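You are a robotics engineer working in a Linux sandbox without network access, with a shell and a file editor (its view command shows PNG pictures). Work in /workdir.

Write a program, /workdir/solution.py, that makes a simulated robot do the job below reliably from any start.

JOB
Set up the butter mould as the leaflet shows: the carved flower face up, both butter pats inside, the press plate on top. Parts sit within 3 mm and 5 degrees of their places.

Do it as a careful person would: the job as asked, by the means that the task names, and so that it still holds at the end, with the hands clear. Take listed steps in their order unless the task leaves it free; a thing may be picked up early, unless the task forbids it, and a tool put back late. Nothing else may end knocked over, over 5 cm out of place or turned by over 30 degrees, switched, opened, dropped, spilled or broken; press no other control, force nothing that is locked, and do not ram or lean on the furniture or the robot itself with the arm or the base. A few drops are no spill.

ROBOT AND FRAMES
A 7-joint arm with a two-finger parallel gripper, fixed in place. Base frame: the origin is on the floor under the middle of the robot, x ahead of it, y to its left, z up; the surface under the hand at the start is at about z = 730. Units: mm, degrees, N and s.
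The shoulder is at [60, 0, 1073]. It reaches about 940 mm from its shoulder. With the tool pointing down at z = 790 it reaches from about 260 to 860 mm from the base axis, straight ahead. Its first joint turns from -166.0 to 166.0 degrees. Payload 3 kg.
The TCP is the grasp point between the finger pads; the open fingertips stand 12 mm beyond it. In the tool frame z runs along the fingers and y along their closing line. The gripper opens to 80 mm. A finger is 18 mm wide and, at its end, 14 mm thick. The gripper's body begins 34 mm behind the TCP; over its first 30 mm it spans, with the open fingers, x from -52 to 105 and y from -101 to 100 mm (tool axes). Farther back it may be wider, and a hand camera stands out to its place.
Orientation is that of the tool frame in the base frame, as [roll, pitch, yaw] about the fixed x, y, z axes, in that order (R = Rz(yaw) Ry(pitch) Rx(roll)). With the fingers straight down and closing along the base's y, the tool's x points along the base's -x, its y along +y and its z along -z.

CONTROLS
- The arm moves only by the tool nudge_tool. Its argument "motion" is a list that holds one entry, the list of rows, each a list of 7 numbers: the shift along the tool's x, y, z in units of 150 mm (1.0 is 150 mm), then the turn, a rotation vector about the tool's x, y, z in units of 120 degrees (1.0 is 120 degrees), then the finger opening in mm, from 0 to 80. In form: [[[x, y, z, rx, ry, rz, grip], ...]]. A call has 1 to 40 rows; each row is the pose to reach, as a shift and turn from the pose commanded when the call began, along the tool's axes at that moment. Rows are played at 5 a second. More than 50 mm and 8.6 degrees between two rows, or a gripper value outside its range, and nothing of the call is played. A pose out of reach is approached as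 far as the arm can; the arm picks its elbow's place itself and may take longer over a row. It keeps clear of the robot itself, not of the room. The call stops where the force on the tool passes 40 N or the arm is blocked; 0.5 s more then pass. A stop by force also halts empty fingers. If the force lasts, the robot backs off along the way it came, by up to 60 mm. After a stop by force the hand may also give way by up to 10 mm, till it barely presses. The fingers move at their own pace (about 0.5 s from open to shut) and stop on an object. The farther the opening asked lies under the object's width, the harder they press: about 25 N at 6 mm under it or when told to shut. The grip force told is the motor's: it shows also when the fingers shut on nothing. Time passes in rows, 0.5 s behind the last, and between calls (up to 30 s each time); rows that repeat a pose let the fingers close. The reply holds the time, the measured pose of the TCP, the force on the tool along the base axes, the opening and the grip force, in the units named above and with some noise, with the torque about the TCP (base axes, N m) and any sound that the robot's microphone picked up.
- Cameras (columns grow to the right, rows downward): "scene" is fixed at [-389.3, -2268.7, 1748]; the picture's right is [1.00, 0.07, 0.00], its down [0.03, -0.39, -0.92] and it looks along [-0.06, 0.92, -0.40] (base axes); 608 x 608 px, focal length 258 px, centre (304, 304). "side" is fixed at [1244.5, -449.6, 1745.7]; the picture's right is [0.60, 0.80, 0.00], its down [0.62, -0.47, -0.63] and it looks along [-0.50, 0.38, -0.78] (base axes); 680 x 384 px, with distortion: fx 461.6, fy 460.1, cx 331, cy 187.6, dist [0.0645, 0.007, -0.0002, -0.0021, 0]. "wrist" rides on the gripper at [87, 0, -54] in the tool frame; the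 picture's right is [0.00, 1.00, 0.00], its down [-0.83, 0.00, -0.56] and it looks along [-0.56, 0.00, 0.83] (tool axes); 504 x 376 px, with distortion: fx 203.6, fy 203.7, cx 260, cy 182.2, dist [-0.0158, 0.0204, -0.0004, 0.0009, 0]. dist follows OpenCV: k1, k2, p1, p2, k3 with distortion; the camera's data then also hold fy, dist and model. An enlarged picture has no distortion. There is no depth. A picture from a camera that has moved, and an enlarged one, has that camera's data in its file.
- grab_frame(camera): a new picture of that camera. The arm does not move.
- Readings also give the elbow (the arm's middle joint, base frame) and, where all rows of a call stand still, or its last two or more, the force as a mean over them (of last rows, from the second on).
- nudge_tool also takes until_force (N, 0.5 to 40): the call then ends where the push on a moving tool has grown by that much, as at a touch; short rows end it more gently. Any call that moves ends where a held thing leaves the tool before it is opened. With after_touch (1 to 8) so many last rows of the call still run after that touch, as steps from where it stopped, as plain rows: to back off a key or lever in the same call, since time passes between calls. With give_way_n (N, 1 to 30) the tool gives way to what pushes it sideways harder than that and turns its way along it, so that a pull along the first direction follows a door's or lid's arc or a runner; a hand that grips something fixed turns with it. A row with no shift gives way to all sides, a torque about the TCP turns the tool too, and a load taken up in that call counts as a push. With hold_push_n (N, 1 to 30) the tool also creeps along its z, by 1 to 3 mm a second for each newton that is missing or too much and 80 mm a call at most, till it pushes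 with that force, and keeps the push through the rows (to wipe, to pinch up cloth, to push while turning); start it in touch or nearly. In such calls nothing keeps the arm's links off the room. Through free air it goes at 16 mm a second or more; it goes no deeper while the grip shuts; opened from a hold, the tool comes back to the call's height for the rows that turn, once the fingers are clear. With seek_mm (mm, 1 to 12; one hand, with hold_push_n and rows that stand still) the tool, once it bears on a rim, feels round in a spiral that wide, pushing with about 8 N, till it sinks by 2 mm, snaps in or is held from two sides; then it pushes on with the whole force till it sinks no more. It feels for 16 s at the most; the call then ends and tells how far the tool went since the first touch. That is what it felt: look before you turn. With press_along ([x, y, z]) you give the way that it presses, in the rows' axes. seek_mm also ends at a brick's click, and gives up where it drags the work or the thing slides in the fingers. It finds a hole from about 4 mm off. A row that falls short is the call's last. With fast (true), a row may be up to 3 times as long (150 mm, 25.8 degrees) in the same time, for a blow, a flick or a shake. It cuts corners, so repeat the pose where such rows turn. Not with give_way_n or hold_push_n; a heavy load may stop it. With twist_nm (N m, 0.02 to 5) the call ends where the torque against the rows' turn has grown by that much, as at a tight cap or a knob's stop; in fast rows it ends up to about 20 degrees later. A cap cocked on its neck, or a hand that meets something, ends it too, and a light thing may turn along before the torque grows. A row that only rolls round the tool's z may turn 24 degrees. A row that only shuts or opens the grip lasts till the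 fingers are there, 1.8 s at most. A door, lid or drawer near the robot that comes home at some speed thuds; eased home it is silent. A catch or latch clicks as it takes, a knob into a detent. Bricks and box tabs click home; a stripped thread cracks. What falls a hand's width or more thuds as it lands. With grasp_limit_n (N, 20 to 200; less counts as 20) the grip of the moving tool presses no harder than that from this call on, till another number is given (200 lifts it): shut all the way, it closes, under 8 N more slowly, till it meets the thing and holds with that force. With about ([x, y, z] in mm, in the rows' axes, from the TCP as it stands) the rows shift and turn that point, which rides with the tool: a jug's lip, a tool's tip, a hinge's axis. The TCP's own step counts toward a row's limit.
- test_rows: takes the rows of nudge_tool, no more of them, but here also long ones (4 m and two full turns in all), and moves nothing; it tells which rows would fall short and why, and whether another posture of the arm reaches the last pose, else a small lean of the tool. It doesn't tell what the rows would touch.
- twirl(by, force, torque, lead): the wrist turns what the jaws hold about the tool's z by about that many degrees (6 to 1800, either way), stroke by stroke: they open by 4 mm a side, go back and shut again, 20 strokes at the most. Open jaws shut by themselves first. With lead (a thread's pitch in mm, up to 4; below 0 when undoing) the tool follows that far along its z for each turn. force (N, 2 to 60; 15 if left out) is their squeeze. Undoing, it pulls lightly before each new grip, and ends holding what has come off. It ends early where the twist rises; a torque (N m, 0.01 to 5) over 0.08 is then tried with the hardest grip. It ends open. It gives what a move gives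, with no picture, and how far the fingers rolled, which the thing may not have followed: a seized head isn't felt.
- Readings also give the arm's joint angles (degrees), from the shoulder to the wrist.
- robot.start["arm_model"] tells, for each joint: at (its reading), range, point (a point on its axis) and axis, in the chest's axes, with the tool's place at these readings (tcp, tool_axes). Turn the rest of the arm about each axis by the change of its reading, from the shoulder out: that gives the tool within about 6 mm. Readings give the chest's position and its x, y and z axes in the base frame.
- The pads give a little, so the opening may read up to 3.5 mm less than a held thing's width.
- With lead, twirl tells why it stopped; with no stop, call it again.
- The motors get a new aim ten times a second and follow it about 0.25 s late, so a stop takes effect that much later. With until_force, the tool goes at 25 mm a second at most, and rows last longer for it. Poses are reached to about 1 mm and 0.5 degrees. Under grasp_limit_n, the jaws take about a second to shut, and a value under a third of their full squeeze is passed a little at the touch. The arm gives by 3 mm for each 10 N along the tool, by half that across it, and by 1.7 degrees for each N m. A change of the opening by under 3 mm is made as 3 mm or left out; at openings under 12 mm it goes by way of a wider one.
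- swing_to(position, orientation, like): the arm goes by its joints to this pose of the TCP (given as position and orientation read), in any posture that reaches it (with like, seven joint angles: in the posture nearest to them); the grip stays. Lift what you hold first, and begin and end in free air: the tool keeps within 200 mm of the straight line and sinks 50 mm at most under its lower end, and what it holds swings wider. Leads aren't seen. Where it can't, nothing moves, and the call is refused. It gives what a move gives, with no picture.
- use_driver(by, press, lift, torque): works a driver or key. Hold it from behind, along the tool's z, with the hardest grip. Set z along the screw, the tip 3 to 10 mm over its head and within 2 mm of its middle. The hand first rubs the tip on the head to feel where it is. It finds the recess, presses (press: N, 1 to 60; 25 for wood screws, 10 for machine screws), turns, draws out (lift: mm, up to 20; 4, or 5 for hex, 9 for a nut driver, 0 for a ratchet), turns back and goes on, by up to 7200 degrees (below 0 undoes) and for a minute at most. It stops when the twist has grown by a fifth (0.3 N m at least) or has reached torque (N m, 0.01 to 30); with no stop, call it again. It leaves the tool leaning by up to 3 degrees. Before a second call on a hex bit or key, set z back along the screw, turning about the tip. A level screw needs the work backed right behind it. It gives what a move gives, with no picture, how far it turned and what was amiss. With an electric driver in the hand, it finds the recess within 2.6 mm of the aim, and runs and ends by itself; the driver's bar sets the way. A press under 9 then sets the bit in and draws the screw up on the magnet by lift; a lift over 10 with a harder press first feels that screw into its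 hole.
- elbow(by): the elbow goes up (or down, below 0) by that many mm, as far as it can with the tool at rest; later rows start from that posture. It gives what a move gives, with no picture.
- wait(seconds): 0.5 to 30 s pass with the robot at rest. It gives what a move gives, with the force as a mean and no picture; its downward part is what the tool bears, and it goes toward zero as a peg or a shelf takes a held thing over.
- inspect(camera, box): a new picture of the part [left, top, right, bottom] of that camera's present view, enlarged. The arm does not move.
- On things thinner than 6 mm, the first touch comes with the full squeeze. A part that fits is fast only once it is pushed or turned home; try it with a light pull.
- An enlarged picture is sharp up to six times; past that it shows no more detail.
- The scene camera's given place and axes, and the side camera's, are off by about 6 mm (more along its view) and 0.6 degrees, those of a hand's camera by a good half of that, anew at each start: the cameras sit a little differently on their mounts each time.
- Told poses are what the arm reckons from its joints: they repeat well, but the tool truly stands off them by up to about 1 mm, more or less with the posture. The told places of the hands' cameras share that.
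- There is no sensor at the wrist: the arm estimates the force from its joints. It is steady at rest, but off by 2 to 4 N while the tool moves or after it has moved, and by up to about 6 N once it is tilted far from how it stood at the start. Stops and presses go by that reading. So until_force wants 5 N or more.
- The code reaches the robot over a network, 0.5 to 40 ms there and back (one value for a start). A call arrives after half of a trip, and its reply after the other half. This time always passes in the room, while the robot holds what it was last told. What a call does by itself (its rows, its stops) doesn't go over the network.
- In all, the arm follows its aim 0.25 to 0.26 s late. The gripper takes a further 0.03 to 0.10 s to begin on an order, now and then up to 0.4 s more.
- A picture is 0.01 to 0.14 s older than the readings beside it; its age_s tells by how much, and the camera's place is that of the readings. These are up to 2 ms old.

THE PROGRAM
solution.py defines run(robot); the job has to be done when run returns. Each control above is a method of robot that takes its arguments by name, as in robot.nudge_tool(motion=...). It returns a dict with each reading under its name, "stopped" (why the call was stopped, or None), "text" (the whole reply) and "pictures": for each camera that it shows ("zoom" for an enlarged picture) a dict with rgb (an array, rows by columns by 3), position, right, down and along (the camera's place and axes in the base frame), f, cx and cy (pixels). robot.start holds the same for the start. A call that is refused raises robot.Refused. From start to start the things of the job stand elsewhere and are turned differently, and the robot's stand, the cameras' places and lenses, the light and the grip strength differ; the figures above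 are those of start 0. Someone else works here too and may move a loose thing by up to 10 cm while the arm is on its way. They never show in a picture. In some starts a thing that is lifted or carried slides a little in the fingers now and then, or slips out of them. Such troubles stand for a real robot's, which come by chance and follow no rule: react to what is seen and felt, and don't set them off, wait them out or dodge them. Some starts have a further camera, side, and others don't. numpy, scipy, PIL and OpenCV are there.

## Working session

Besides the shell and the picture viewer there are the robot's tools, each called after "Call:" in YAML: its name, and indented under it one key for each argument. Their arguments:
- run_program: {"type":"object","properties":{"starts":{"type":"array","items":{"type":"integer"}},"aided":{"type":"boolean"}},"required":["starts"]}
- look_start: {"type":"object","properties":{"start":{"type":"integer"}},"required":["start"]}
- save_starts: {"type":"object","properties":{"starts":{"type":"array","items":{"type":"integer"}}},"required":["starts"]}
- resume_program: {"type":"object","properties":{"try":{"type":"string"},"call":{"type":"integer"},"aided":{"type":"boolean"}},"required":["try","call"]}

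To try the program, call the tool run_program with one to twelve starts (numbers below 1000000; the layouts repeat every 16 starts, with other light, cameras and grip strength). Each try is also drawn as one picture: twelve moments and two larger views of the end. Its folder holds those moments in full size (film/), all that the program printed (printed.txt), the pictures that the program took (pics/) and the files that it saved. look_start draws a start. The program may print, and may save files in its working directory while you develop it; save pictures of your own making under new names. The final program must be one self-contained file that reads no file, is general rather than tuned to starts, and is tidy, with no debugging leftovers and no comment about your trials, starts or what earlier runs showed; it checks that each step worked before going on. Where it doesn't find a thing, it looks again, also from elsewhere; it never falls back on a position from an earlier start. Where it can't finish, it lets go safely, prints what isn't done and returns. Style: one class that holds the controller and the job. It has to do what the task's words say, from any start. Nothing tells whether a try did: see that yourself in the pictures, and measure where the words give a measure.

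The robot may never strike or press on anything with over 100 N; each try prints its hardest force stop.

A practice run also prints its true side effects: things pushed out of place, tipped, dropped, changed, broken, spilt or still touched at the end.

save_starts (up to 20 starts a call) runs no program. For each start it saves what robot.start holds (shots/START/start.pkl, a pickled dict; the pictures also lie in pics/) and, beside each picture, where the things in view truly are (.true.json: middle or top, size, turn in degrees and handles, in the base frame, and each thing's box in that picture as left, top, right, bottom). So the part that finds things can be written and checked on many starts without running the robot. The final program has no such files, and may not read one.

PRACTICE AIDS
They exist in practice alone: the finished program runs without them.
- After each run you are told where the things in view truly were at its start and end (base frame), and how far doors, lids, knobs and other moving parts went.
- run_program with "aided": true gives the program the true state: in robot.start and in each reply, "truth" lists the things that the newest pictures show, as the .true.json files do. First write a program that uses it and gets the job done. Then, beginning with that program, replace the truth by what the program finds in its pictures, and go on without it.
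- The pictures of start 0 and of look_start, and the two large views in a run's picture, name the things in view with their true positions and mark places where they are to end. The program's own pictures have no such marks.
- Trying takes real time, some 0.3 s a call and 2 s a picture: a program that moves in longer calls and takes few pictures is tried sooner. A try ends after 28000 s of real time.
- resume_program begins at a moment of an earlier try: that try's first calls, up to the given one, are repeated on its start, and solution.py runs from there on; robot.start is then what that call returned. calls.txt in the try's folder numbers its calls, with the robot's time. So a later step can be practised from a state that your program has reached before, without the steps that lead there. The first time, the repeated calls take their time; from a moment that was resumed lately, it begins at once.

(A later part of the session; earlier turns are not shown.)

```bash
cd /workdir; cat src/fit.py
```

```text
# ---------------------------------------------------------------- the hand

def hand_boxes(gap, lens):
    """The hand in the tool frame, for a finger opening and the camera's place."""
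    half = gap / 2
    boxes = [box(-18, 18, -101, 101, -46, -34), box(-23, 23, -101, 101, -75, -46),
             box(-33, 33, -101, 101, -112, -75), box(-55, 55, -70, 70, -260, -112),
             box(-52, -30, -16, 16, -82, -46), box(23, 80, -6, 6, -102, -68)]
    for s in BOTH:
        boxes += [box(-9, 9, s * half, s * (half + 14), -7, 12),
                  box(-10, 10, s * (half + 6), s * (half + 19), -15, -7),
                  box(-11, 11, s * (half + 10), s * (half + 25), -34, -15)]
    return np.array([*boxes, box(-13, 21, -13, 13, -30, 6) + lens])


# ---------------------------------------------------------------- fitting shapes to pictures

def project(view, points):
    seen = carry(inverse(view.camera), points)
    return view.centre + view.f * seen[..., :2] / np.maximum(seen[..., 2:], 1.0)


def sample(image, pixels):
    """The image's values at a 2-D array of pixels; zero outside the picture."""
    pixels = pixels.astype(np.float32)
    return cv2.remap(image, pixels[..., 0], pixels[..., 1], cv2.INTER_LINEAR)


def values_at(view, image, points):
    """An image's values at points that its view shows."""
    columns, rows = np.rint(project(view, points)).astype(int).T
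    return image[rows, columns]


def likeness(tints, colour):
    """How well each tint fits a colour, from 0 to 1."""
    return np.exp(-0.5 * np.square((tints - np.clip(tints, *colour)) / (0.03, 0.06, 0.08)).sum(-1)).astype(np.float32)


def visible(view, points, bodies):
    """Tells which points the view shows, given the bodies that may hide them."""
    pixels = project(view, points)
    shown = ((pixels > 6) & (pixels < np.array(view.image.shape[1::-1]) - 7)).all(1)
    for body in [*bodies, view.hand]:
        back = inverse(body.pose)
        eye, hidden = carry(back, view.camera[:3, 3]), np.flatnonzero(shown)
        for boxes in (body.shape.bounds[None], body.shape.boxes):
            if len(hidden):
                enter, leave = ray_spans(eye, carry(back, points[hidden]) - eye, boxes)
                hidden = hidden[((enter < leave) & (enter < 1) & (leave > 0)).any(1)]
        shown[hidden] = False
    return shown


def outline(view, shape, place, frame, bodies):
    """The edges of a shape that a view shows.

    For each edge point: its pixel, the outward normal there, how far it moves along that normal
    for a step of the shape in the given frame, the pixels per mm, and how much it counts.
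    """
    corner, along, face1, face2 = shape.edges.transpose(1, 0, 2)
    outward = unit(face1 + face2)
    core = corner - shape.bevel * (face1 + face2)
    sight = unit(carry(inverse(place), view.camera[:3, 3]) - core)
    facing = np.array([(sight * face1).sum(1), (sight * face2).sum(1)])
    rim = facing.min(0) < 0.05
    grazing = unit(np.cross(along, sight))
    grazing *= np.sign((grazing * outward).sum(1))[:, None]
    points = carry(place, core + shape.bevel * np.where(rim[:, None], grazing, outward))
    keep = (facing.max(0) > 0.08) & (np.abs((sight * along).sum(1)) < 0.97) & (rim | (shape.bevel < 2))
    keep[keep] = visible(view, carry(place, (corner + 0.5 * outward)[keep]),
                         [*bodies, Record(shape=shape, pose=place)])
    points, to_camera = points[keep], view.camera[:3, :3]
    seen = carry(inverse(view.camera), points)
    along = along[keep] @ place[:3, :3].T @ to_camera
    tangent = unit(along[:, :2] - seen[:, :2] / seen[:, 2:] * along[:, 2:])
    normal = np.c_[-tangent[:, 1], tangent[:, 0]]
    scale = view.f / seen[:, 2]
    pull = np.c_[normal, -(normal * seen[:, :2]).sum(1) / seen[:, 2]] @ to_camera.T * scale[:, None]
    sign = np.where((pull @ place[:3, :3] * outward[keep]).sum(1) < 0, -1.0, 1.0)[:, None]
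    pull = sign * pull @ frame[:3, :3]
    slope = np.c_[pull, np.radians(np.cross(carry(inverse(frame), points), pull))]
    lit = ((np.array([face1, face2]) @ place[2, :3] > 0.6) & (facing > 0.08)).any(0)
    return Record(view=view, pixels=project(view, points), normal=sign * normal, slope=slope, scale=scale,
                  weight=np.select([lit & rim, lit, rim], [1.0, 0.7, 0.5], 0.25)[keep])


def outlines(views, shape, place, frame, bodies):
    lines = [outline(view, shape, place, frame, bodies) for view in views]
    return [line for line in lines if len(line.pixels) > 2]


def edge_strength(line, reach):
    """The colour step at each whole-pixel offset up to reach along an outline's normals, and its peaks."""
    offsets = np.arange(-reach - 1, reach + 2.0)[None, :, None] * line.normal[:, None]
    aside = line.normal[:, None, ::-1] * [-1, 1]
    limit = np.array(line.view.image.shape[1::-1]) - 1
    colours = sum(sample(line.view.image, np.clip(line.pixels[:, None] + offsets + k * aside, 0, limit))
                  for k in (-2, 0, 2)) / 3
    level = gaussian_filter1d(colours, 6, axis=1)[:, 1:-1] + 20
    strength = np.linalg.norm((colours[:, 2:] - colours[:, :-2]) / level, axis=-1) / 2
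    peak = strength >= maximum_filter1d(strength, 3, axis=1)
    peak[:, [0, -1]] = False
    return strength, peak * strength ** 2 / (strength ** 2 + 0.02 ** 2)


def search(views, shape, place, frame, spread, bodies, rounds=(3000, 1200, 600, 600, 400, 400)):
    """Tries many steps of the given spread; returns the pose whose edges meet the most, and its score."""
    random = np.random.default_rng(0)
    lines = outlines(views, shape, place, frame, bodies)
    if not lines:
        return place, 0.0
    slope = np.vstack([line.slope for line in lines]).astype(np.float32)
    scale = np.median(np.concatenate([line.scale for line in lines]))
    weight = np.concatenate([line.weight for line in lines])
    reach = int(np.clip(3 * np.linalg.norm(slope * spread, axis=1).max(), 6, 90))
    peaks = np.vstack([edge_strength(line, reach)[1] for line in lines])
    peaks = np.pad(peaks - 0.5 * gaussian_filter1d(peaks, 4 * scale, axis=1), ((0, 0), (1, 1)))
    mean, cover = np.zeros(6), np.diag(np.square(spread))
    for count in rounds:
        width = np.sqrt(np.median((slope @ cover * slope).sum(1)))
        blur = max(0.3 * width, 0.4 * scale, 1.0)
        field = np.minimum(gaussian_filter1d(peaks, blur, axis=1) * blur * 2.5, 1.0)
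        steps = random.multivariate_normal(mean, cover, count)
        index = np.clip(np.rint(steps.astype(np.float32) @ slope.T).astype(int) + reach + 1, 0, 2 * reach + 2)
        met = field[np.arange(len(slope)), index] @ weight / (weight.sum() + 4)
        score = met - 0.004 * ((steps / spread) ** 2).sum(1)
        best = steps[np.argsort(-score)[:25]]
        mean, cover = best[:8].mean(0), np.cov(best.T) + 0.1 * cover
    return frame @ from_step(best[0]) @ inverse(frame) @ place, score.max()


def refine(views, shape, place, expected, frame, spread, bodies):
    """Draws the shape onto the nearest edges, held to the expected pose by the given spread.

    Returns a body, with the share of its outline that lies on edges, the mean distance that is left
    to them and the fit's information matrix.
    """
    support, error, points, information = 0.0, 1.0, 0, np.zeros((6, 6))
    hold = 1 / np.square(spread)
    for window in (1.5, 1.0, 0.7, 0.6):
        information, pull, hits = np.zeros((6, 6)), np.zeros(6), []
        for line in outlines(views, shape, place, frame, bodies):
            width = np.maximum(window * line.scale, 1.2)
            reach = int(2 * width.max() + 2)
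            strength, peaks = edge_strength(line, reach)
            offsets = np.arange(-reach, reach + 1)
            choice = peaks * np.sqrt(strength) * np.exp(-0.5 * (offsets / width[:, None]) ** 2)
            rows, at = np.arange(len(choice)), choice.argmax(1).clip(1, 2 * reach - 1)
            before, here, after = (strength[rows, at + k] for k in (-1, 0, 1))
            curve = np.minimum(2 * (before + after - 2 * here), -1e-6)
            offset = offsets[at] + np.clip((before - after) / curve, -0.5, 0.5)
            weight = line.weight * peaks[rows, at] / (1 + (offset / width) ** 2) ** 2 / (0.36 * (1 + line.scale ** 2))
            information += line.slope.T @ (line.slope * weight[:, None])
            pull += line.slope.T @ (weight * offset)
            hits.append([peaks[rows, at] * (np.abs(offset) < 1.3 * width), line.weight,
                         np.minimum(np.abs(offset) / line.scale, 1), line.weight * line.scale * peaks[rows, at] + 1e-9])
        if not hits:
            break
        hit, counts, miss, sharpness = np.hstack(hits)
        support, error, points = np.average(hit, weights=counts), np.average(miss, weights=sharpness), len(hit)
        strayed = to_step(inverse(frame) @ place @ inverse(expected) @ frame)
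        step = np.linalg.solve(information + np.diag(hold), pull - hold * strayed)
        place = frame @ from_step(step) @ inverse(frame) @ place
    return Record(shape=shape, pose=place, support=support, error=error, points=points, information=information)


def fit(views, shape, expected, spread, bodies, frame=None):
    """Finds a shape near its expected pose. The spread tells how far off that may be, along and
    about the axes of the frame, which is the shape's own at its middle if none is given."""
    frame = expected @ pose(shape.middle) if frame is None else frame
    spread = np.array(spread, float)
    places = [search(views, shape, expected, frame, spread, bodies)[0]]
    if spread.max() > 3:
        narrow = np.minimum(spread, np.maximum(spread / 4, 1))
        places = [search(views, shape, place, frame, narrow, bodies)[0] for place in (*places, expected)]
    fits = [refine(views, shape, place, expected, frame, spread, bodies) for place in places]
    return max(fits, key=lambda found: (found.support - 0.3 * found.error) * min(found.points, 50))


def calibrate(views, sole):
    """The camera's true place on its mount and the sole's pose, from views of the sole from all round."""
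    fits = [fit([view], SOLE, sole, (6, 6, 4, 0.5, 0.5, 1.5), [], sole) for view in views]
    fits = [(view, refine([view], SOLE, found.pose, found.pose, sole, (10, 10, 10, 3, 3, 3), []))
            for view, found in zip(views, fits) if found.support > 0.5]
    if len(fits) < 4:
        return None
    wobble = np.diag(np.square([0.3, 0.3, 0.3, 0.05, 0.05, 0.05]))
    weights = [np.linalg.cholesky(np.linalg.inv(4 * np.linalg.inv(found.information + 1e-3 * np.eye(6)) + wobble)).T
               for _, found in fits]

    def misfit(steps):
        mount, back = from_step(steps[:6]), inverse(sole @ from_step(steps[6:]))
        errors = [weight @ to_step(back @ view.told @ mount @ inverse(view.camera) @ found.pose)
                  for weight, (view, found) in zip(weights, fits)]
        height = sole[2, 3] + steps[8] - TABLE_HEIGHT - BOARD_THICKNESS
        return np.concatenate([*errors, steps[:6] / [4, 4, 4, 0.4, 0.4, 0.4], steps[9:11] / 0.05, [height / 2]])

    steps = least_squares(misfit, np.zeros(12), loss="soft_l1", f_scale=2).x
    return from_step(steps[:6]), sole @ from_step(steps[6:])


# ---------------------------------------------------------------- finding things

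def find_work_board(view):
    """The best match for the blue work board in a view, and the share of it that matches."""
    cell, level = 5.0, TABLE_HEIGHT + BOARD_THICKNESS
    line = np.arange(-1200, 1200, cell)
    pixels = project(view, lattice(line, line, [level])).reshape(len(line), -1, 2)
    tint = view.tints[..., 1]
    fingers = carry(view.hand.pose, lattice([11], (-60, -56, 56, 60), range(-32, -16, 2)))
    blue = np.clip((tint - np.median(values_at(view, tint, fingers)) - 0.12) / 0.15, 0, 1).astype(np.float32)
    blue, other = sample(blue, pixels), sample(1 - blue, pixels)
    near = np.arange(-420, 421, cell)
    best = (-np.inf, None)
    for yaw in range(0, 180, 3):
        x, y, _ = np.abs(carry(turn("z", -yaw), lattice(near, near, [0]))).T.reshape(3, len(near), -1)
        kernel = np.select([(x < 125) & (y < 65), (x < 380) & (y < 140), (x < 405) & (y < 175)], [-0.5, 1, -0.6])
        score = (cv2.filter2D(blue, -1, kernel, borderType=cv2.BORDER_CONSTANT)
                 - 0.3 * cv2.filter2D(other, -1, kernel.clip(0), borderType=cv2.BORDER_CONSTANT))
        if score.max() > best[0]:
            middle = line[list(np.unravel_index(score.argmax(), score.shape))]
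            facing_away = abs(wrap(yaw + 90 - heading(middle))) < 90
            best = score.max(), shift(*middle, level) @ turn("z", yaw if facing_away else yaw - 180)
    return best[1], best[0] * cell ** 2 / (760 * 280)


def camera_pose(picture):
    axes = Rotation.from_matrix(np.array([picture["right"], picture["down"], picture["along"]]).T)
    return pose(picture["position"], axes.as_matrix())


def upward_tints(views, body, bodies):
    """The colours of a body's upward faces, for each view that shows them."""
    shape = body.shape
    points = shape.skin + 0.3 * shape.normals
    within = inside(shape.skin - 4 * shape.normals, shape.boxes + [[0.5], [-0.5]])
    points = carry(body.pose, points[within & (shape.normals @ body.pose[2, :3] > 0.6)])
    tints = [values_at(view, view.tints, points[visible(view, points, [*bodies, body])]) for view in views]
    return [some for some in tints if len(some) > 3]


def carving_agrees(views, body, bodies):
    """Whether the flower shows on the side of the plate that should carry it, and not on the other."""
    verdicts = []
    for view, (height, outward) in product(views, ((14.3, 1), (-0.3, -1))):
        points = carry(body.pose, lattice(range(-20, 21, 2), range(-20, 21, 2), [height]))
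        shown = visible(view, points, [*bodies, body])
        if shown.mean() > 0.5 and outward * unit(view.camera[:3, 3] - points[0]) @ body.pose[:3, 2] > 0.35:
            light = values_at(view, view.tints[..., 2], points[shown])
            verdicts.append(((light < np.percentile(light, 70) - 0.25).mean() > 0.08) == (outward > 0))
    return 2 * sum(verdicts) >= len(verdicts)


def knob_match(views, place, bodies):
    """How well the colours fit a knob on a plate at a pose, from 0 to 1."""
    points = carry(place, lattice((-7, 0, 7), (-7, 0, 7), (KNOB_HEIGHT - 4, KNOB_HEIGHT + 4)))
    tints = np.vstack([values_at(view, view.tints, points[visible(view, points, bodies)]) for view in views])
    return likeness(tints, COLOURS["knob"]).sum() / max(len(tints), 1)


def marks_agree(kind, views, body, bodies):
    """Tells the two plates apart, and the flower plate's two faces, by knob and carving."""
    if kind != "flower":
        return kind != "press" or knob_match(views, body.pose, bodies) > 0.25
    level = [body.pose @ turned for turned in own_turns(kind, NEARLY_SAME[kind]) if (body.pose @ turned)[2, 2] > 0.9]
    return carving_agrees(views, body, bodies) and all(knob_match(views, place, bodies) < 0.4 for place in level)


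def colour_match(kind, views, body, bodies):
    """How well the colours at a body's place fit a kind of part, from 0 to 1."""
    return max((likeness(some, COLOURS[kind]).mean() for some in upward_tints(views, body, bodies)), default=0.0)


def add_depth(view, bodies):
    """Notes in a view which point of the known bodies or the table each pixel should show, and its depth."""
    size, eye = view.image.shape[:2], view.camera[:3, 3]
    rays = (lattice(*map(range, size))[:, ::-1] - view.centre) / view.f @ view.camera[:3, :2].T + view.camera[:3, 2]
    rays = rays.reshape(*size, 3).astype(np.float32)
    sparse = rays[::2, ::2]
    depth = (eye[2] - TABLE_HEIGHT) / np.maximum(-sparse[..., 2], 0.05)
    for body in [*bodies, view.hand]:
        back = inverse(body.pose)
        start, ways = carry(back, eye), sparse @ back[:3, :3].T
        near = np.less(*ray_spans(start, ways, body.shape.bounds[None]))[..., 0]
        enter, leave = ray_spans(start, ways[near], body.shape.boxes)
        depth[near] = np.minimum(depth[near], np.where((enter < leave) & (enter > 0), enter, np.inf).min(1))
    view.depth = cv2.resize(depth.astype(np.float32), size[::-1], interpolation=cv2.INTER_NEAREST)
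    view.points = eye + view.depth[..., None] * rays


def depth_of(view, points):
    return (points - view.camera[:3, 3]) @ view.camera[:3, 2]


def evidence(kind, view, earlier):
    """For each pixel, from -1 to 1, whether it shows a part of a kind that is not yet known.

    That is told by colour, and by what has changed wherever an earlier view shows the same surface.
    """
    like = likeness(view.tints, COLOURS[kind])
    if kind in PALE_WOOD:
        window = np.ones([int(100 * view.f / (view.camera[2, 3] - TABLE_HEIGHT))] * 2, np.uint8)
        like *= np.clip(cv2.morphologyEx(view.tints[..., 2], cv2.MORPH_TOPHAT, window) / 0.1 - 1.4, 0, 1)
    bare = (view.points[..., 2] < TABLE_HEIGHT + BOARD_THICKNESS + 5).astype(np.uint8)
    by_colour = (1.4 * like - 0.4) * cv2.erode(bare, np.ones((7, 7), np.uint8))
    if earlier is None:
        return by_colour
    pixels = project(earlier, view.points)
    same = np.abs(sample(earlier.depth, pixels) - depth_of(earlier, view.points)) < 6
    change = np.linalg.norm(view.tints - sample(earlier.tints, pixels), axis=-1)
    change = cv2.morphologyEx(np.clip(change / 0.15 - 0.8, 0, 1), cv2.MORPH_OPEN, np.ones((3, 3), np.uint8))
    return np.where(same, 1.7 * change * likeness(view.tints, COLOURS[kind] + IN_SHADE) - 0.7, by_colour)


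def marked(view, image, points):
    """An image's values at a 2-D array of points; zero where its view can't show them."""
    pixels = project(view, points)
    return sample(image, pixels) * (depth_of(view, points) < sample(view.depth, pixels) + 3)


def coverage(shape, frames, views, maps):
    """How well a shape's silhouette covers maps of evidence, for each of many frames at its middle."""
    some = np.random.default_rng(0).choice(len(shape.skin), 100)
    turns = frames[:, :3, :3].swapaxes(1, 2)
    points, normals = (shape.skin[some] - shape.middle) @ turns + frames[:, None, :3, 3], shape.normals[some] @ turns
    facing = (dot(normals, unit(view.camera[:3, 3] - points))[..., 0].clip(0) for view in views)
    return sum((share * marked(view, image, points)).mean(1) for share, view, image in zip(facing, views, maps))


def scattered(frames, count, spread, random):
    """Each of some frames, followed by frames that are shifted and turned from it at random, count in all."""
    steps = (random.normal(size=(len(frames), count, 6)) * spread * (np.arange(count) > 0)[:, None]).reshape(-1, 6)
    frames = frames.repeat(count, 0)
    frames[:, :3, :3] = Rotation.from_rotvec(steps[:, 3:], degrees=True).as_matrix() @ frames[:, :3, :3]
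    frames[:, :3, 3] += steps[:, :3]
    return frames


def leaders(frames, scores, count):
    """The frames with the best scores, but only a third of them from about one place while others are left."""
    best = frames[np.argsort(-scores)[:1500]]
    near = np.linalg.norm(best[:, None, :3, 3] - best[:, :3, 3], axis=-1) < 45
    return best[np.argsort(np.tril(near, -1).sum(1) >= count / 3, kind="stable")[:count]]


def silhouettes(shape, views, maps, board, fallen):
    """For each of a few places, poses in which a shape covers maps of evidence. It is upright unless fallen."""
    random = np.random.default_rng(0)
    low, high = (0, 135) if fallen else (shape.middle[2] - BOARD_THICKNESS, shape.middle[2])
    middles = carry(board, random.uniform((-540, -380, low), (600, 230, high), (400, 500, 3)))
    votes = sum(marked(view, cv2.blur(image, (7, 7)), middles).clip(-0.2) for view, image in zip(views, maps))
    odds = votes.clip(1e-3).ravel() ** 2
    frames = np.array([pose(middle) for middle in random.choice(middles.reshape(-1, 3), 1000, p=odds / odds.sum())])
    freedom = np.array([1, 1, 1, 2, 2, 2] if fallen else [1, 1, 0.2, 0, 0, 2])
    frames = scattered(frames, 16, freedom * (3, 3, 3, 60, 60, 60), random)
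    scores = coverage(shape, frames, views, maps)
    for count, width in ((60, 9), (60, 7), (50, 5), (40, 4), (30, 3), (20, 2), (15, 1.5)):
        frames = scattered(leaders(frames, scores, count), 50, freedom * width, random)
        scores = coverage(shape, frames, views, maps)
        best = scores.reshape(count, 50).argmax(1) + 50 * np.arange(count)
        frames, scores = frames[best], scores[best]
    frames, groups = frames[scores > max(0.03, scores.max() / 4)], []
    while len(frames):
        near = np.linalg.norm(frames[:, :3, 3] - frames[0, :3, 3], axis=1) < 45
        groups.append(scattered(frames[near], 10, freedom * (4, 4, 4, 6, 6, 12), random) @ pose(-shape.middle))
        frames = frames[~near]
    return groups


def shortlist(views, shape, guesses, spread, bodies):
    """The few poses, searched for round many guessed ones, whose outlines meet the most edges."""
    for keep in (5 + len(guesses) // 15, 3):
        tried = [search(views, shape, guess, pose(carry(guess, shape.middle)), np.array(spread, float), bodies,
                        (1200, 400, 300, 200)) for guess in guesses]
        guesses = [place for place, _ in sorted(tried, key=lambda trial: -trial[1])[:keep]]
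    return guesses


def best_fit(kind, views, guesses, spread, bodies):
    """The best fit of a part near some poses or their near likenesses; None if none looks like the part."""
    shape, found = SHAPES[kind], []
    for guess, turned in product(guesses, own_turns(kind, NEARLY_SAME.get(kind, []))):
        body = fit(views, shape, guess @ turned, spread, bodies, pose(carry(guess, shape.middle)))
        body.colour = colour_match(kind, views, body, bodies)
        body.score = body.support + 0.3 * body.colour - 0.3 * body.error
        vacant = all(distance_between(body, other) > 9 for other in bodies)
        if vacant and body.support > 0.6 and body.points > 30 and body.colour > 0.4:
            found += [body] if marks_agree(kind, views, body, bodies) else []
    return max(found, key=lambda body: body.score, default=None)


def identify(kind, views, guesses, spread, bodies):
    """Fits a part from the most promising of many guessed poses."""
    return best_fit(kind, views, shortlist(views, SHAPES[kind], guesses, spread, bodies), np.minimum(spread, 3), bodies)


def find_shifted(views, shape, place, bodies):
    """The best fit of a large thing that may have been slid from its place."""
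    steps = lattice(range(-120, 121, 30), range(-120, 121, 30), range(-30, 31, 15))
    guesses = [place @ shift(x, y) @ turn("z", yaw) for x, y, yaw in steps if np.hypot(x, y) < 130]
    fits = [fit(views, shape, guess, (4, 4, 1, 0.2, 0.2, 2), bodies)
            for guess in shortlist(views, shape, guesses, (14, 14, 1, 0.2, 0.2, 6), bodies)]
    return max(fits, key=lambda found: found.support * min(found.points, 100))
```

```bash
cd /workdir; cat src/plan.py
```

```text
# ---------------------------------------------------------------- the arm's reach

DOWN = np.diag([-1.0, 1.0, -1.0])
UPPER_ARM, FOREARM, FOREARM_KINK, WRIST_OFFSET, FLANGE = 326.6, 392.8, 12.1, 88.0, 207.0
FULL_STRETCH, ROLL_RANGE = 711.0, (-200.0, 114.0)


def posture(tools, shoulder):
    """How the arm stands for tool poses, with its elbow up.

    Gives the distance from shoulder to wrist, the sines of the wrist's bend in the arm's plane and out of it,
    the last joint's angle, and coordinates to move by: position, tilt, and a yaw that never jumps.
    """
    axis = tools[..., :3, 2]
    wrist = hub = tools[..., :3, 3] - FLANGE * axis - shoulder
    for _ in range(4):
        stretch, ahead = np.sqrt(dot(wrist, wrist)), unit(wrist * [1, 1, 0])
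        corner = np.arccos(np.clip((FOREARM ** 2 + stretch ** 2 - UPPER_ARM ** 2) / (2 * FOREARM * stretch), -1, 1))
        climb = np.arcsin(wrist[..., 2:] / stretch) - corner - np.radians(FOREARM_KINK)
        hinge, left = np.cross(np.cos(climb) * ahead + np.sin(climb) * UP, axis), np.cross(UP, ahead)
        bend = dot(hinge, left)
        outward = unit(np.cross(axis, hinge + np.maximum(0.15 - bend, 0) * left))
        wrist = hub - WRIST_OFFSET * outward
    roll = wrap(heading((-outward[..., None, :] @ tools[..., :3, :3])[..., 0, :] * [1, -1, 0]) + 45) - 45
    tilt = unit(np.cross(-UP, axis)) * np.degrees(np.arccos(np.clip(-axis[..., 2:], -1, 1)))
    front = heading(Rotation.from_rotvec(-tilt, degrees=True).apply(-tools[..., :3, 0]))
    yaw = heading(hub) - roll
    coordinates = np.concatenate([tools[..., :3, 3], tilt, (yaw + wrap(front - yaw))[..., None]], -1)
    return Record(coordinates=coordinates, roll=roll, stretch=np.linalg.norm(wrist, axis=-1), bend=bend[..., 0],
                  skew=np.abs(dot(axis, left))[..., 0])


def strain(tools, shoulder):
    """A cost that grows near the arm's limits and is infinite past them."""
    arm = posture(tools, shoulder)
    spare = np.array([(arm.roll - ROLL_RANGE[0]) / 30, (ROLL_RANGE[1] - arm.roll) / 30,
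                      (FULL_STRETCH - arm.stretch) / 15, (arm.stretch - 230) / 50,
                      (arm.bend + np.maximum(0.3 - 3 * arm.skew, -0.1)) / 0.25])
    return np.where(spare.min(0) < 0, np.inf, 1.3 * np.maximum(1 - spare, 0).sum(0) + np.abs(arm.roll) / 300)


def route(start, end, shoulder, stride):
    """Poses from one to another, at most a stride and a few degrees apart."""
    first, last = (posture(tool, shoulder).coordinates for tool in (start, end))
    way = last - first
    angle = np.linalg.norm(way[3:6]) + abs(way[6])
    count = int(np.ceil(max(np.linalg.norm(way[:3]) / stride, angle / min(stride / 4, 8), 1)))
    return [from_step(at[:6]) @ turn("z", at[6]) @ pose(rotation=DOWN) for at in np.linspace(first, last, count + 1)[1:]]


# ---------------------------------------------------------------- free space

MAP_CORNER, MAP_SIZE = np.array([-700, -520]), (1400, 1000)


def height_map(board, bodies):
    """The height of the highest thing over each square mm on and round the work board."""
    heights = np.full(MAP_SIZE, -BOARD_THICKNESS, np.float32)
    for body in bodies:
        corners = carry(inverse(board), corners_of(body))[:, :2] - MAP_CORNER
        low, high = (np.clip(np.rint(end), 0, MAP_SIZE).astype(int) for end in (corners.min(0), corners.max(0) + 1))
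        to_body, above = inverse(body.pose) @ board, 500
        starts = carry(to_body, lattice(*map(np.arange, low + MAP_CORNER, high + MAP_CORNER), [above]))
        enter, leave = ray_spans(starts.astype(np.float32), -to_body[:3, 2].astype(np.float32),
                                 body.shape.boxes.astype(np.float32))
        patch = heights[low[0]:high[0], low[1]:high[1]]
        np.maximum(patch, np.where(enter < leave, above - enter, -np.inf).max(1).reshape(patch.shape), out=patch)
    return Record(board=board, heights=heights)


def widened(ground, margin):
    """A height map in which everything is wider by a margin."""
    disc = cv2.getStructuringElement(cv2.MORPH_ELLIPSE if margin < 10 else cv2.MORPH_RECT, (2 * margin + 1,) * 2)
    return Record(board=ground.board, heights=cv2.dilate(ground.heights, disc))


def headroom(ground, frames, points):
    """For each frame, the least height over the ground of the points that ride with it."""
    frames = (inverse(ground.board) @ frames).astype(np.float32)
    placed = frames[..., :3, :3] @ points.T.astype(np.float32) + frames[..., :3, 3:]
    x, y = (np.clip(np.rint(placed[..., k, :]) - MAP_CORNER[k], 0, MAP_SIZE[k] - 1).astype(int) for k in (0, 1))
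    return (placed[..., 2, :] - ground.heights[x, y]).min(-1)


@lru_cache(maxsize=100)
def hand_points(gap, lens):
    """Points on the hand's outside, closer together on its lower end."""
    boxes = hand_boxes(gap, lens)
    fine, coarse = surface(boxes, 9)[0], surface(boxes, 25)[0]
    return np.vstack([fine[fine[:, 2] > -60], coarse[coarse[:, 2] <= -60]])


def free_spots(ground, near, shoulder, count):
    """Some level, empty places on the work board or before it, the handiest first."""
    places = lattice(range(-330, 400, 30), range(-290, 60, 20))
    x, y = (places - MAP_CORNER).astype(int).T
    patches = [ground.heights[i - 45:i + 45, j - 45:j + 45] for i, j in zip(x, y)]
    places = carry(ground.board, np.c_[places, ground.heights[x, y]])
    crowding = widened(ground, 90).heights[x, y] + widened(ground, 160).heights[x, y]
    reach = np.linalg.norm((places - shoulder)[:, :2], axis=1)
    spots = []
    for at in np.argsort(np.linalg.norm(places - near, axis=1) + 3 * np.abs(reach - 500) + 2 * crowding):
        if len(spots) < count and np.ptp(patches[at]) < 1 and all(np.linalg.norm(places[at] - spot) > 90 for spot in spots):
            spots.append(places[at])
    return spots


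# ---------------------------------------------------------------- grips

# The ways to hold each part: the closing line, the width there, and the middle of that width.
HOLDS = {
    "flower": [(Y, 54, 0), (Z, 14, 7)],
    "side": [(Y, 12, 0), (Z, 76, 38)],
    "end": [(X, 10, 0), (Y, 65, 0), (Z, 66, 33)],
    "clamp": [(X, 16, 0), (Y, 12, 47), (Y, 12, -47), (Z, 28, 38)],
    "pat": [(Y, 50, 0), (X, 49, 0), (Z, 42, 21)],
    "press": [(turn("z", angle)[:3, 0], 32, 0) for angle in range(0, 180, 30)],
}
HALF_WAY = {"flower": "y", "side": "y", "clamp": "x"}
PAD = lattice(np.linspace(-7.5, 7.5, 6), [0], np.linspace(-5, 10.5, 9))


@lru_cache(maxsize=None)
def grips_for(kind, hold, up):
    """Tool poses in a part's frame for one of its holds, coming from about the given side, and their costs."""
    shape, (closing, width, middle), up = SHAPES[kind], HOLDS[kind][hold], np.array(up)
    across, top = np.cross(closing, up), (shape.bounds @ up).max()
    if kind == "press":
        places = (KNOB_HEIGHT - 1) * Z + np.outer([0, 3, -3], np.cross(closing, Z))
    else:
        sideways = np.arange(0, np.ptp(shape.bounds @ across) / 2 - 4, 7)
        places = middle * closing + shape.middle @ across * across + lattice(
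            np.r_[-sideways[:0:-1], sideways], top + np.r_[7.5, 6.5, 5.5, 4.5:-12:-1.5, -12:-38:-5]) @ [across, up]
    pitches = np.arange(-60, 61, 7.5)
    turns = Rotation.from_rotvec(pitches[:, None] * closing, degrees=True).as_matrix()
    grips = np.tile(np.eye(4), (len(places), len(pitches), 2, 1, 1))
    grips[..., :3, :3] = turns[:, None] @ [np.c_[-s * across, s * closing, -up] for s in BOTH]
    grips[..., :3, 3] = places[:, None, None]
    grips = grips.reshape(-1, 4, 4)
    if kind == "press":
        return grips, np.linalg.norm(grips[:, :2, 3], axis=1)
    pads = (grips[:, :3, :3] @ PAD.T + grips[:, :3, 3:]).transpose(0, 2, 1)
    core = shape.bounds + np.array([[1], [-1]]) * min(shape.bevel, 3) * (1 - np.abs(closing))
    faces = [pads + s * (width / 2 - 0.5) * closing for s in BOTH]
    cover = np.min([(inside(face, shape.boxes) & inside(face, core[None])).mean(1) for face in faces], axis=0)
    cost = 4 * (1 - cover) + np.abs(top - grips[:, :3, 3] @ up - 22) / 40
    enough = cover > (0.27 if up[2] > 0 else 0.11)
    return grips[enough], cost[enough]


def effort(tools, middle, shoulder):
    """The cost of tool poses for holding a part with the given middle: the arm's strain, the tilt and the lever."""
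    tilt = np.degrees(np.arccos(np.clip(-tools[..., 2, 2], -1, 1)))
    lever = np.linalg.norm((tools[..., :3, 3] - middle)[..., :2], axis=-1)
    arm = np.maximum(strain(tools, shoulder), strain(shift(z=70) @ tools, shoulder))
    return np.where(tilt > 62, np.inf, arm + tilt / 36 + (tilt / 50) ** 4 + lever / 50)


def with_margins(ground, least=2):
    return widened(ground, least), widened(ground, 7)


def way_out(closing):
    """The most upward direction square to a closing line."""
    return unit(UP - closing[2] * closing)


def own_ground(part, closing):
    """The height map of a part alone, as fingers meet it that come in square to one of its closing lines."""
    closing = part.pose[:3, :3] @ closing
    away = way_out(closing)
    return height_map(pose(middle_of(part) - 300 * away, np.c_[closing, np.cross(away, closing), away]), [part])


def room_for(tools, grounds, gaps, lens):
    """For each tool pose the best of some finger openings, widest first, and a cost for want of room."""
    costs = []
    for gap, price in zip(gaps, (0, 0.3, 1.2)):
        hand = hand_points(gap, lens)
        free = np.all([headroom(narrow, tools, hand) > 1.2 for narrow, _ in grounds], axis=0)
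        tight = np.any([headroom(wide, tools, hand[hand[:, 2] < -10]) < 5 for _, wide in grounds], axis=0)
        costs.append(np.where(free, price, np.inf) + tight)
    return np.array(gaps)[np.argmin(costs, axis=0)], np.min(costs, axis=0)


def best_placing(shape, grips, costs, width, targets, grounds, shoulder, lens):
    """The cheapest pair of one of some grips and one of some poses to set a part down in."""
    best = Record(cost=np.inf)
    for target in targets:
        totals = costs + effort(target @ grips, carry(target, shape.middle), shoulder)
        some = np.flatnonzero(totals < best.cost)
        if len(some):
            gaps, extra = room_for(target @ grips[some], [grounds], np.minimum([width + 12, width + 7], 80), lens)
            at = (totals[some] + extra).argmin()
            if totals[some[at]] + extra[at] < best.cost:
                best = Record(cost=totals[some[at]] + extra[at], choice=some[at], target=target, release=gaps[at])
    return best


def plan_transfer(part, targets, ground, shoulder, lens, failed_tools=()):
    """The best way to take a part from where it is to one of some target poses; None if there is none.

    The ground is the height map without the part. A board in a rack may be made to lean.
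    Tool poses like those that have failed before cost more.
    """
    best, ground, up = Record(cost=np.inf), with_margins(ground), upward_axis(part.pose)
    for (hold, (closing, width, _)), lean in product(enumerate(HOLDS[part.kind]), (0, 3, -3, 5, -5, 7, -7)):
        fitting = [target for target in targets if abs(closing @ target[2, :3]) < 0.5]
        if abs(closing @ part.pose[2, :3]) > 0.8 or not fitting or abs(lean) > (best.cost if part.racked else 0):
            continue
        top = upward_axis(part.pose * np.r_[1 - np.abs(closing), 1]) if part.kind != "press" else Z
        sides = {tuple(side) for side in (top, *map(upward_axis, fitting)) if side @ top > -0.5}
        grips, costs = map(np.concatenate, zip(*(grips_for(part.kind, hold, side) for side in sides)))
        tools = part.pose @ from_step(np.r_[0, 0, 0, lean * np.cross(closing, up)]) @ grips
        costs = costs + abs(lean) + effort(tools, middle_of(part), shoulder)
        for failed in failed_tools:
            costs += 4 * np.exp(-(np.square((tools - failed)[:, :3] / (0.4, 0.4, 0.4, 20)).sum((1, 2))))
        order, grounds = np.argsort(costs), [ground, with_margins(own_ground(part, closing), 1)]
        for batch in np.array_split(order, len(order) // 300 + 1):
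            if not costs[batch[0]] < best.cost:
                break
            gaps = np.minimum(width + 2.4 * abs(lean) + np.r_[24, 14, 8], 80)
            gaps, extra = room_for(tools[batch], grounds, gaps, lens)
            plan = best_placing(part.shape, grips[batch], costs[batch] + extra, width, fitting, ground, shoulder, lens)
            if plan.cost < best.cost:
                best, at = plan, batch[plan.choice]
                best.grip, best.tool, best.width, best.opening = grips[at], tools[at], width, gaps[plan.choice]
    return best if np.isfinite(best.cost) else None


def spare_places(part, stances, ground, shoulder, count=5):
    """Poses in which a part could stand on a few free spots."""
    level = pose(rotation=ground.board[:3, :3])
    spots = free_spots(ground, middle_of(part), shoulder, count)
    places = np.array([resting(part.shape, level @ turn("z", yaw) @ stance, spot)
                       for spot, stance, yaw in product(spots, stances, range(0, 360, 45))]).reshape(-1, 4, 4)
    return places[headroom(widened(ground, 15), places, part.shape.skin) > -1]


def with_alike(kind, places):
    return [place @ turned for place, turned in product(places, alike(kind))]


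def next_stances(part):
    """The stances that bring a part one step nearer to upright: on its end, if it can't be righted at once."""
    on_end = [turn(HALF_WAY[part.kind], angle) for angle in (90, -90) if part.kind in HALF_WAY]
    if on_end and not upright(part) and not upward_axis(on_end[0]) @ upward_axis(part.pose):
        return on_end
    return [np.eye(4)]


def handy_places(part, stances, ground, shoulder, lens):
    """Spare places for a part; if it is not upright there, only those from which it is easy to take further."""
    places, costs = spare_places(part, stances, ground, shoulder, 2), []
    for place in places:
        there = Record(kind=part.kind, shape=part.shape, pose=place, racked=False)
        if upright(there):
            return with_alike(part.kind, spare_places(part, stances, ground, shoulder))
        targets = with_alike(part.kind, spare_places(there, next_stances(there), ground, shoulder, 1))
        plan = plan_transfer(there, targets, ground, shoulder, lens)
        costs.append(plan.cost if plan else np.inf)
    return with_alike(part.kind, places[np.array(costs) < min(costs, default=0) + 1.5])


def steps_into_the_open(top, height, length, ground, shoulder, lens):
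    """Level steps, the shortest first, after which the hand has room to grip a flat part with the given top."""
    steps = lattice(range(-240, 241, 20), range(-240, 241, 20), [0], [0], [0], range(-90, 91, 30))
    steps = steps[np.argsort(np.linalg.norm(steps * [1, 1, 0, 0, 0, 3], axis=1))[1:]]
    centre = pose(top[:3, 3])
    ends = centre @ np.array([from_step(step) for step in steps]) @ inverse(centre) @ top
    grips = np.vstack([ends @ turn("z", 90) @ shift(0.15 * s * length, 0, min(height - 15, 0)) for s in BOTH])
    roomy = headroom(widened(ground, 12), grips, hand_points(80, lens)) > 0
    return steps[(roomy & (posture(grips, shoulder).stretch < FULL_STRETCH - 15)).reshape(2, -1).any(0)]


def plan_slide(part, ground, shoulder, lens, target=None):
    """How to slide a flat part with the fingertips on its top; None if there is no way.

    It goes to a target, or else into the open; a leaning part sinks flat as it goes.
    The ground is the height map without it.
    """
    sizes, middle = np.ptp(part.shape.bounds, axis=0), middle_of(part)
    up = upward_axis(part.pose / np.r_[sizes ** 0.25, 1])
    height, (width, length) = sizes @ np.abs(up), np.sort(sizes[up == 0])
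    if height > width + 2 or part.kind == "press":
        return None
    flat = shift(z=corners_of(part)[:, 2].min() + height / 2 - middle[2]) @ levelled(part.pose, middle, up)
    along, centre, opening = np.eye(3)[(sizes * (up == 0)).argmax()], pose(middle), np.clip(length - 56, 0, 70)
    top = flat @ pose(part.shape.middle + height / 2 * up, np.c_[np.cross(up, along), along, -up])
    tools = np.array([top @ turn("z", yaw) @ turn("y", pitch) @ shift(9 * np.sign(pitch), 0, -12)
                      for pitch, yaw in product((0, 15, -15), (0, 180))])
    tools = tools[np.argsort(effort(tools, middle, shoulder))]
    skin, hand, grounds = carry(part.pose, part.shape.skin), hand_points(opening, lens), with_margins(ground)
    lifts = -headroom(height_map(ground.board, [part]), tools, hand)
    if target is None:
        steps = steps_into_the_open(top, height, length, ground, shoulder, lens)
    else:
        steps = [to_step(inverse(centre) @ target @ inverse(flat) @ centre) * [1, 1, 0, 0, 0, 1]]
    for step in steps:
        distance = np.linalg.norm(step[:2])
        shares = np.linspace(0, 1, int(max(distance / (3 if lifts.min() > 5 else 8), abs(step[5]) / 4)) + 2)
        moves = centre @ np.array([from_step(step * share) for share in shares]) @ inverse(centre)
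        if target is None and headroom(grounds[0], moves[2:], skin).min(initial=0) < -4:
            continue
        for way, lift in zip(moves @ tools[:, None], lifts):
            room = headroom(grounds[target is None], way, hand) + lift * np.maximum(1 - shares * distance / 40, 0)
            if np.isfinite(strain(way, shoulder)).all() and room.min() > 2:
                return Record(way=shift(z=lift) @ way, sinking=lift, opening=opening, places=moves @ flat)
    return None
```

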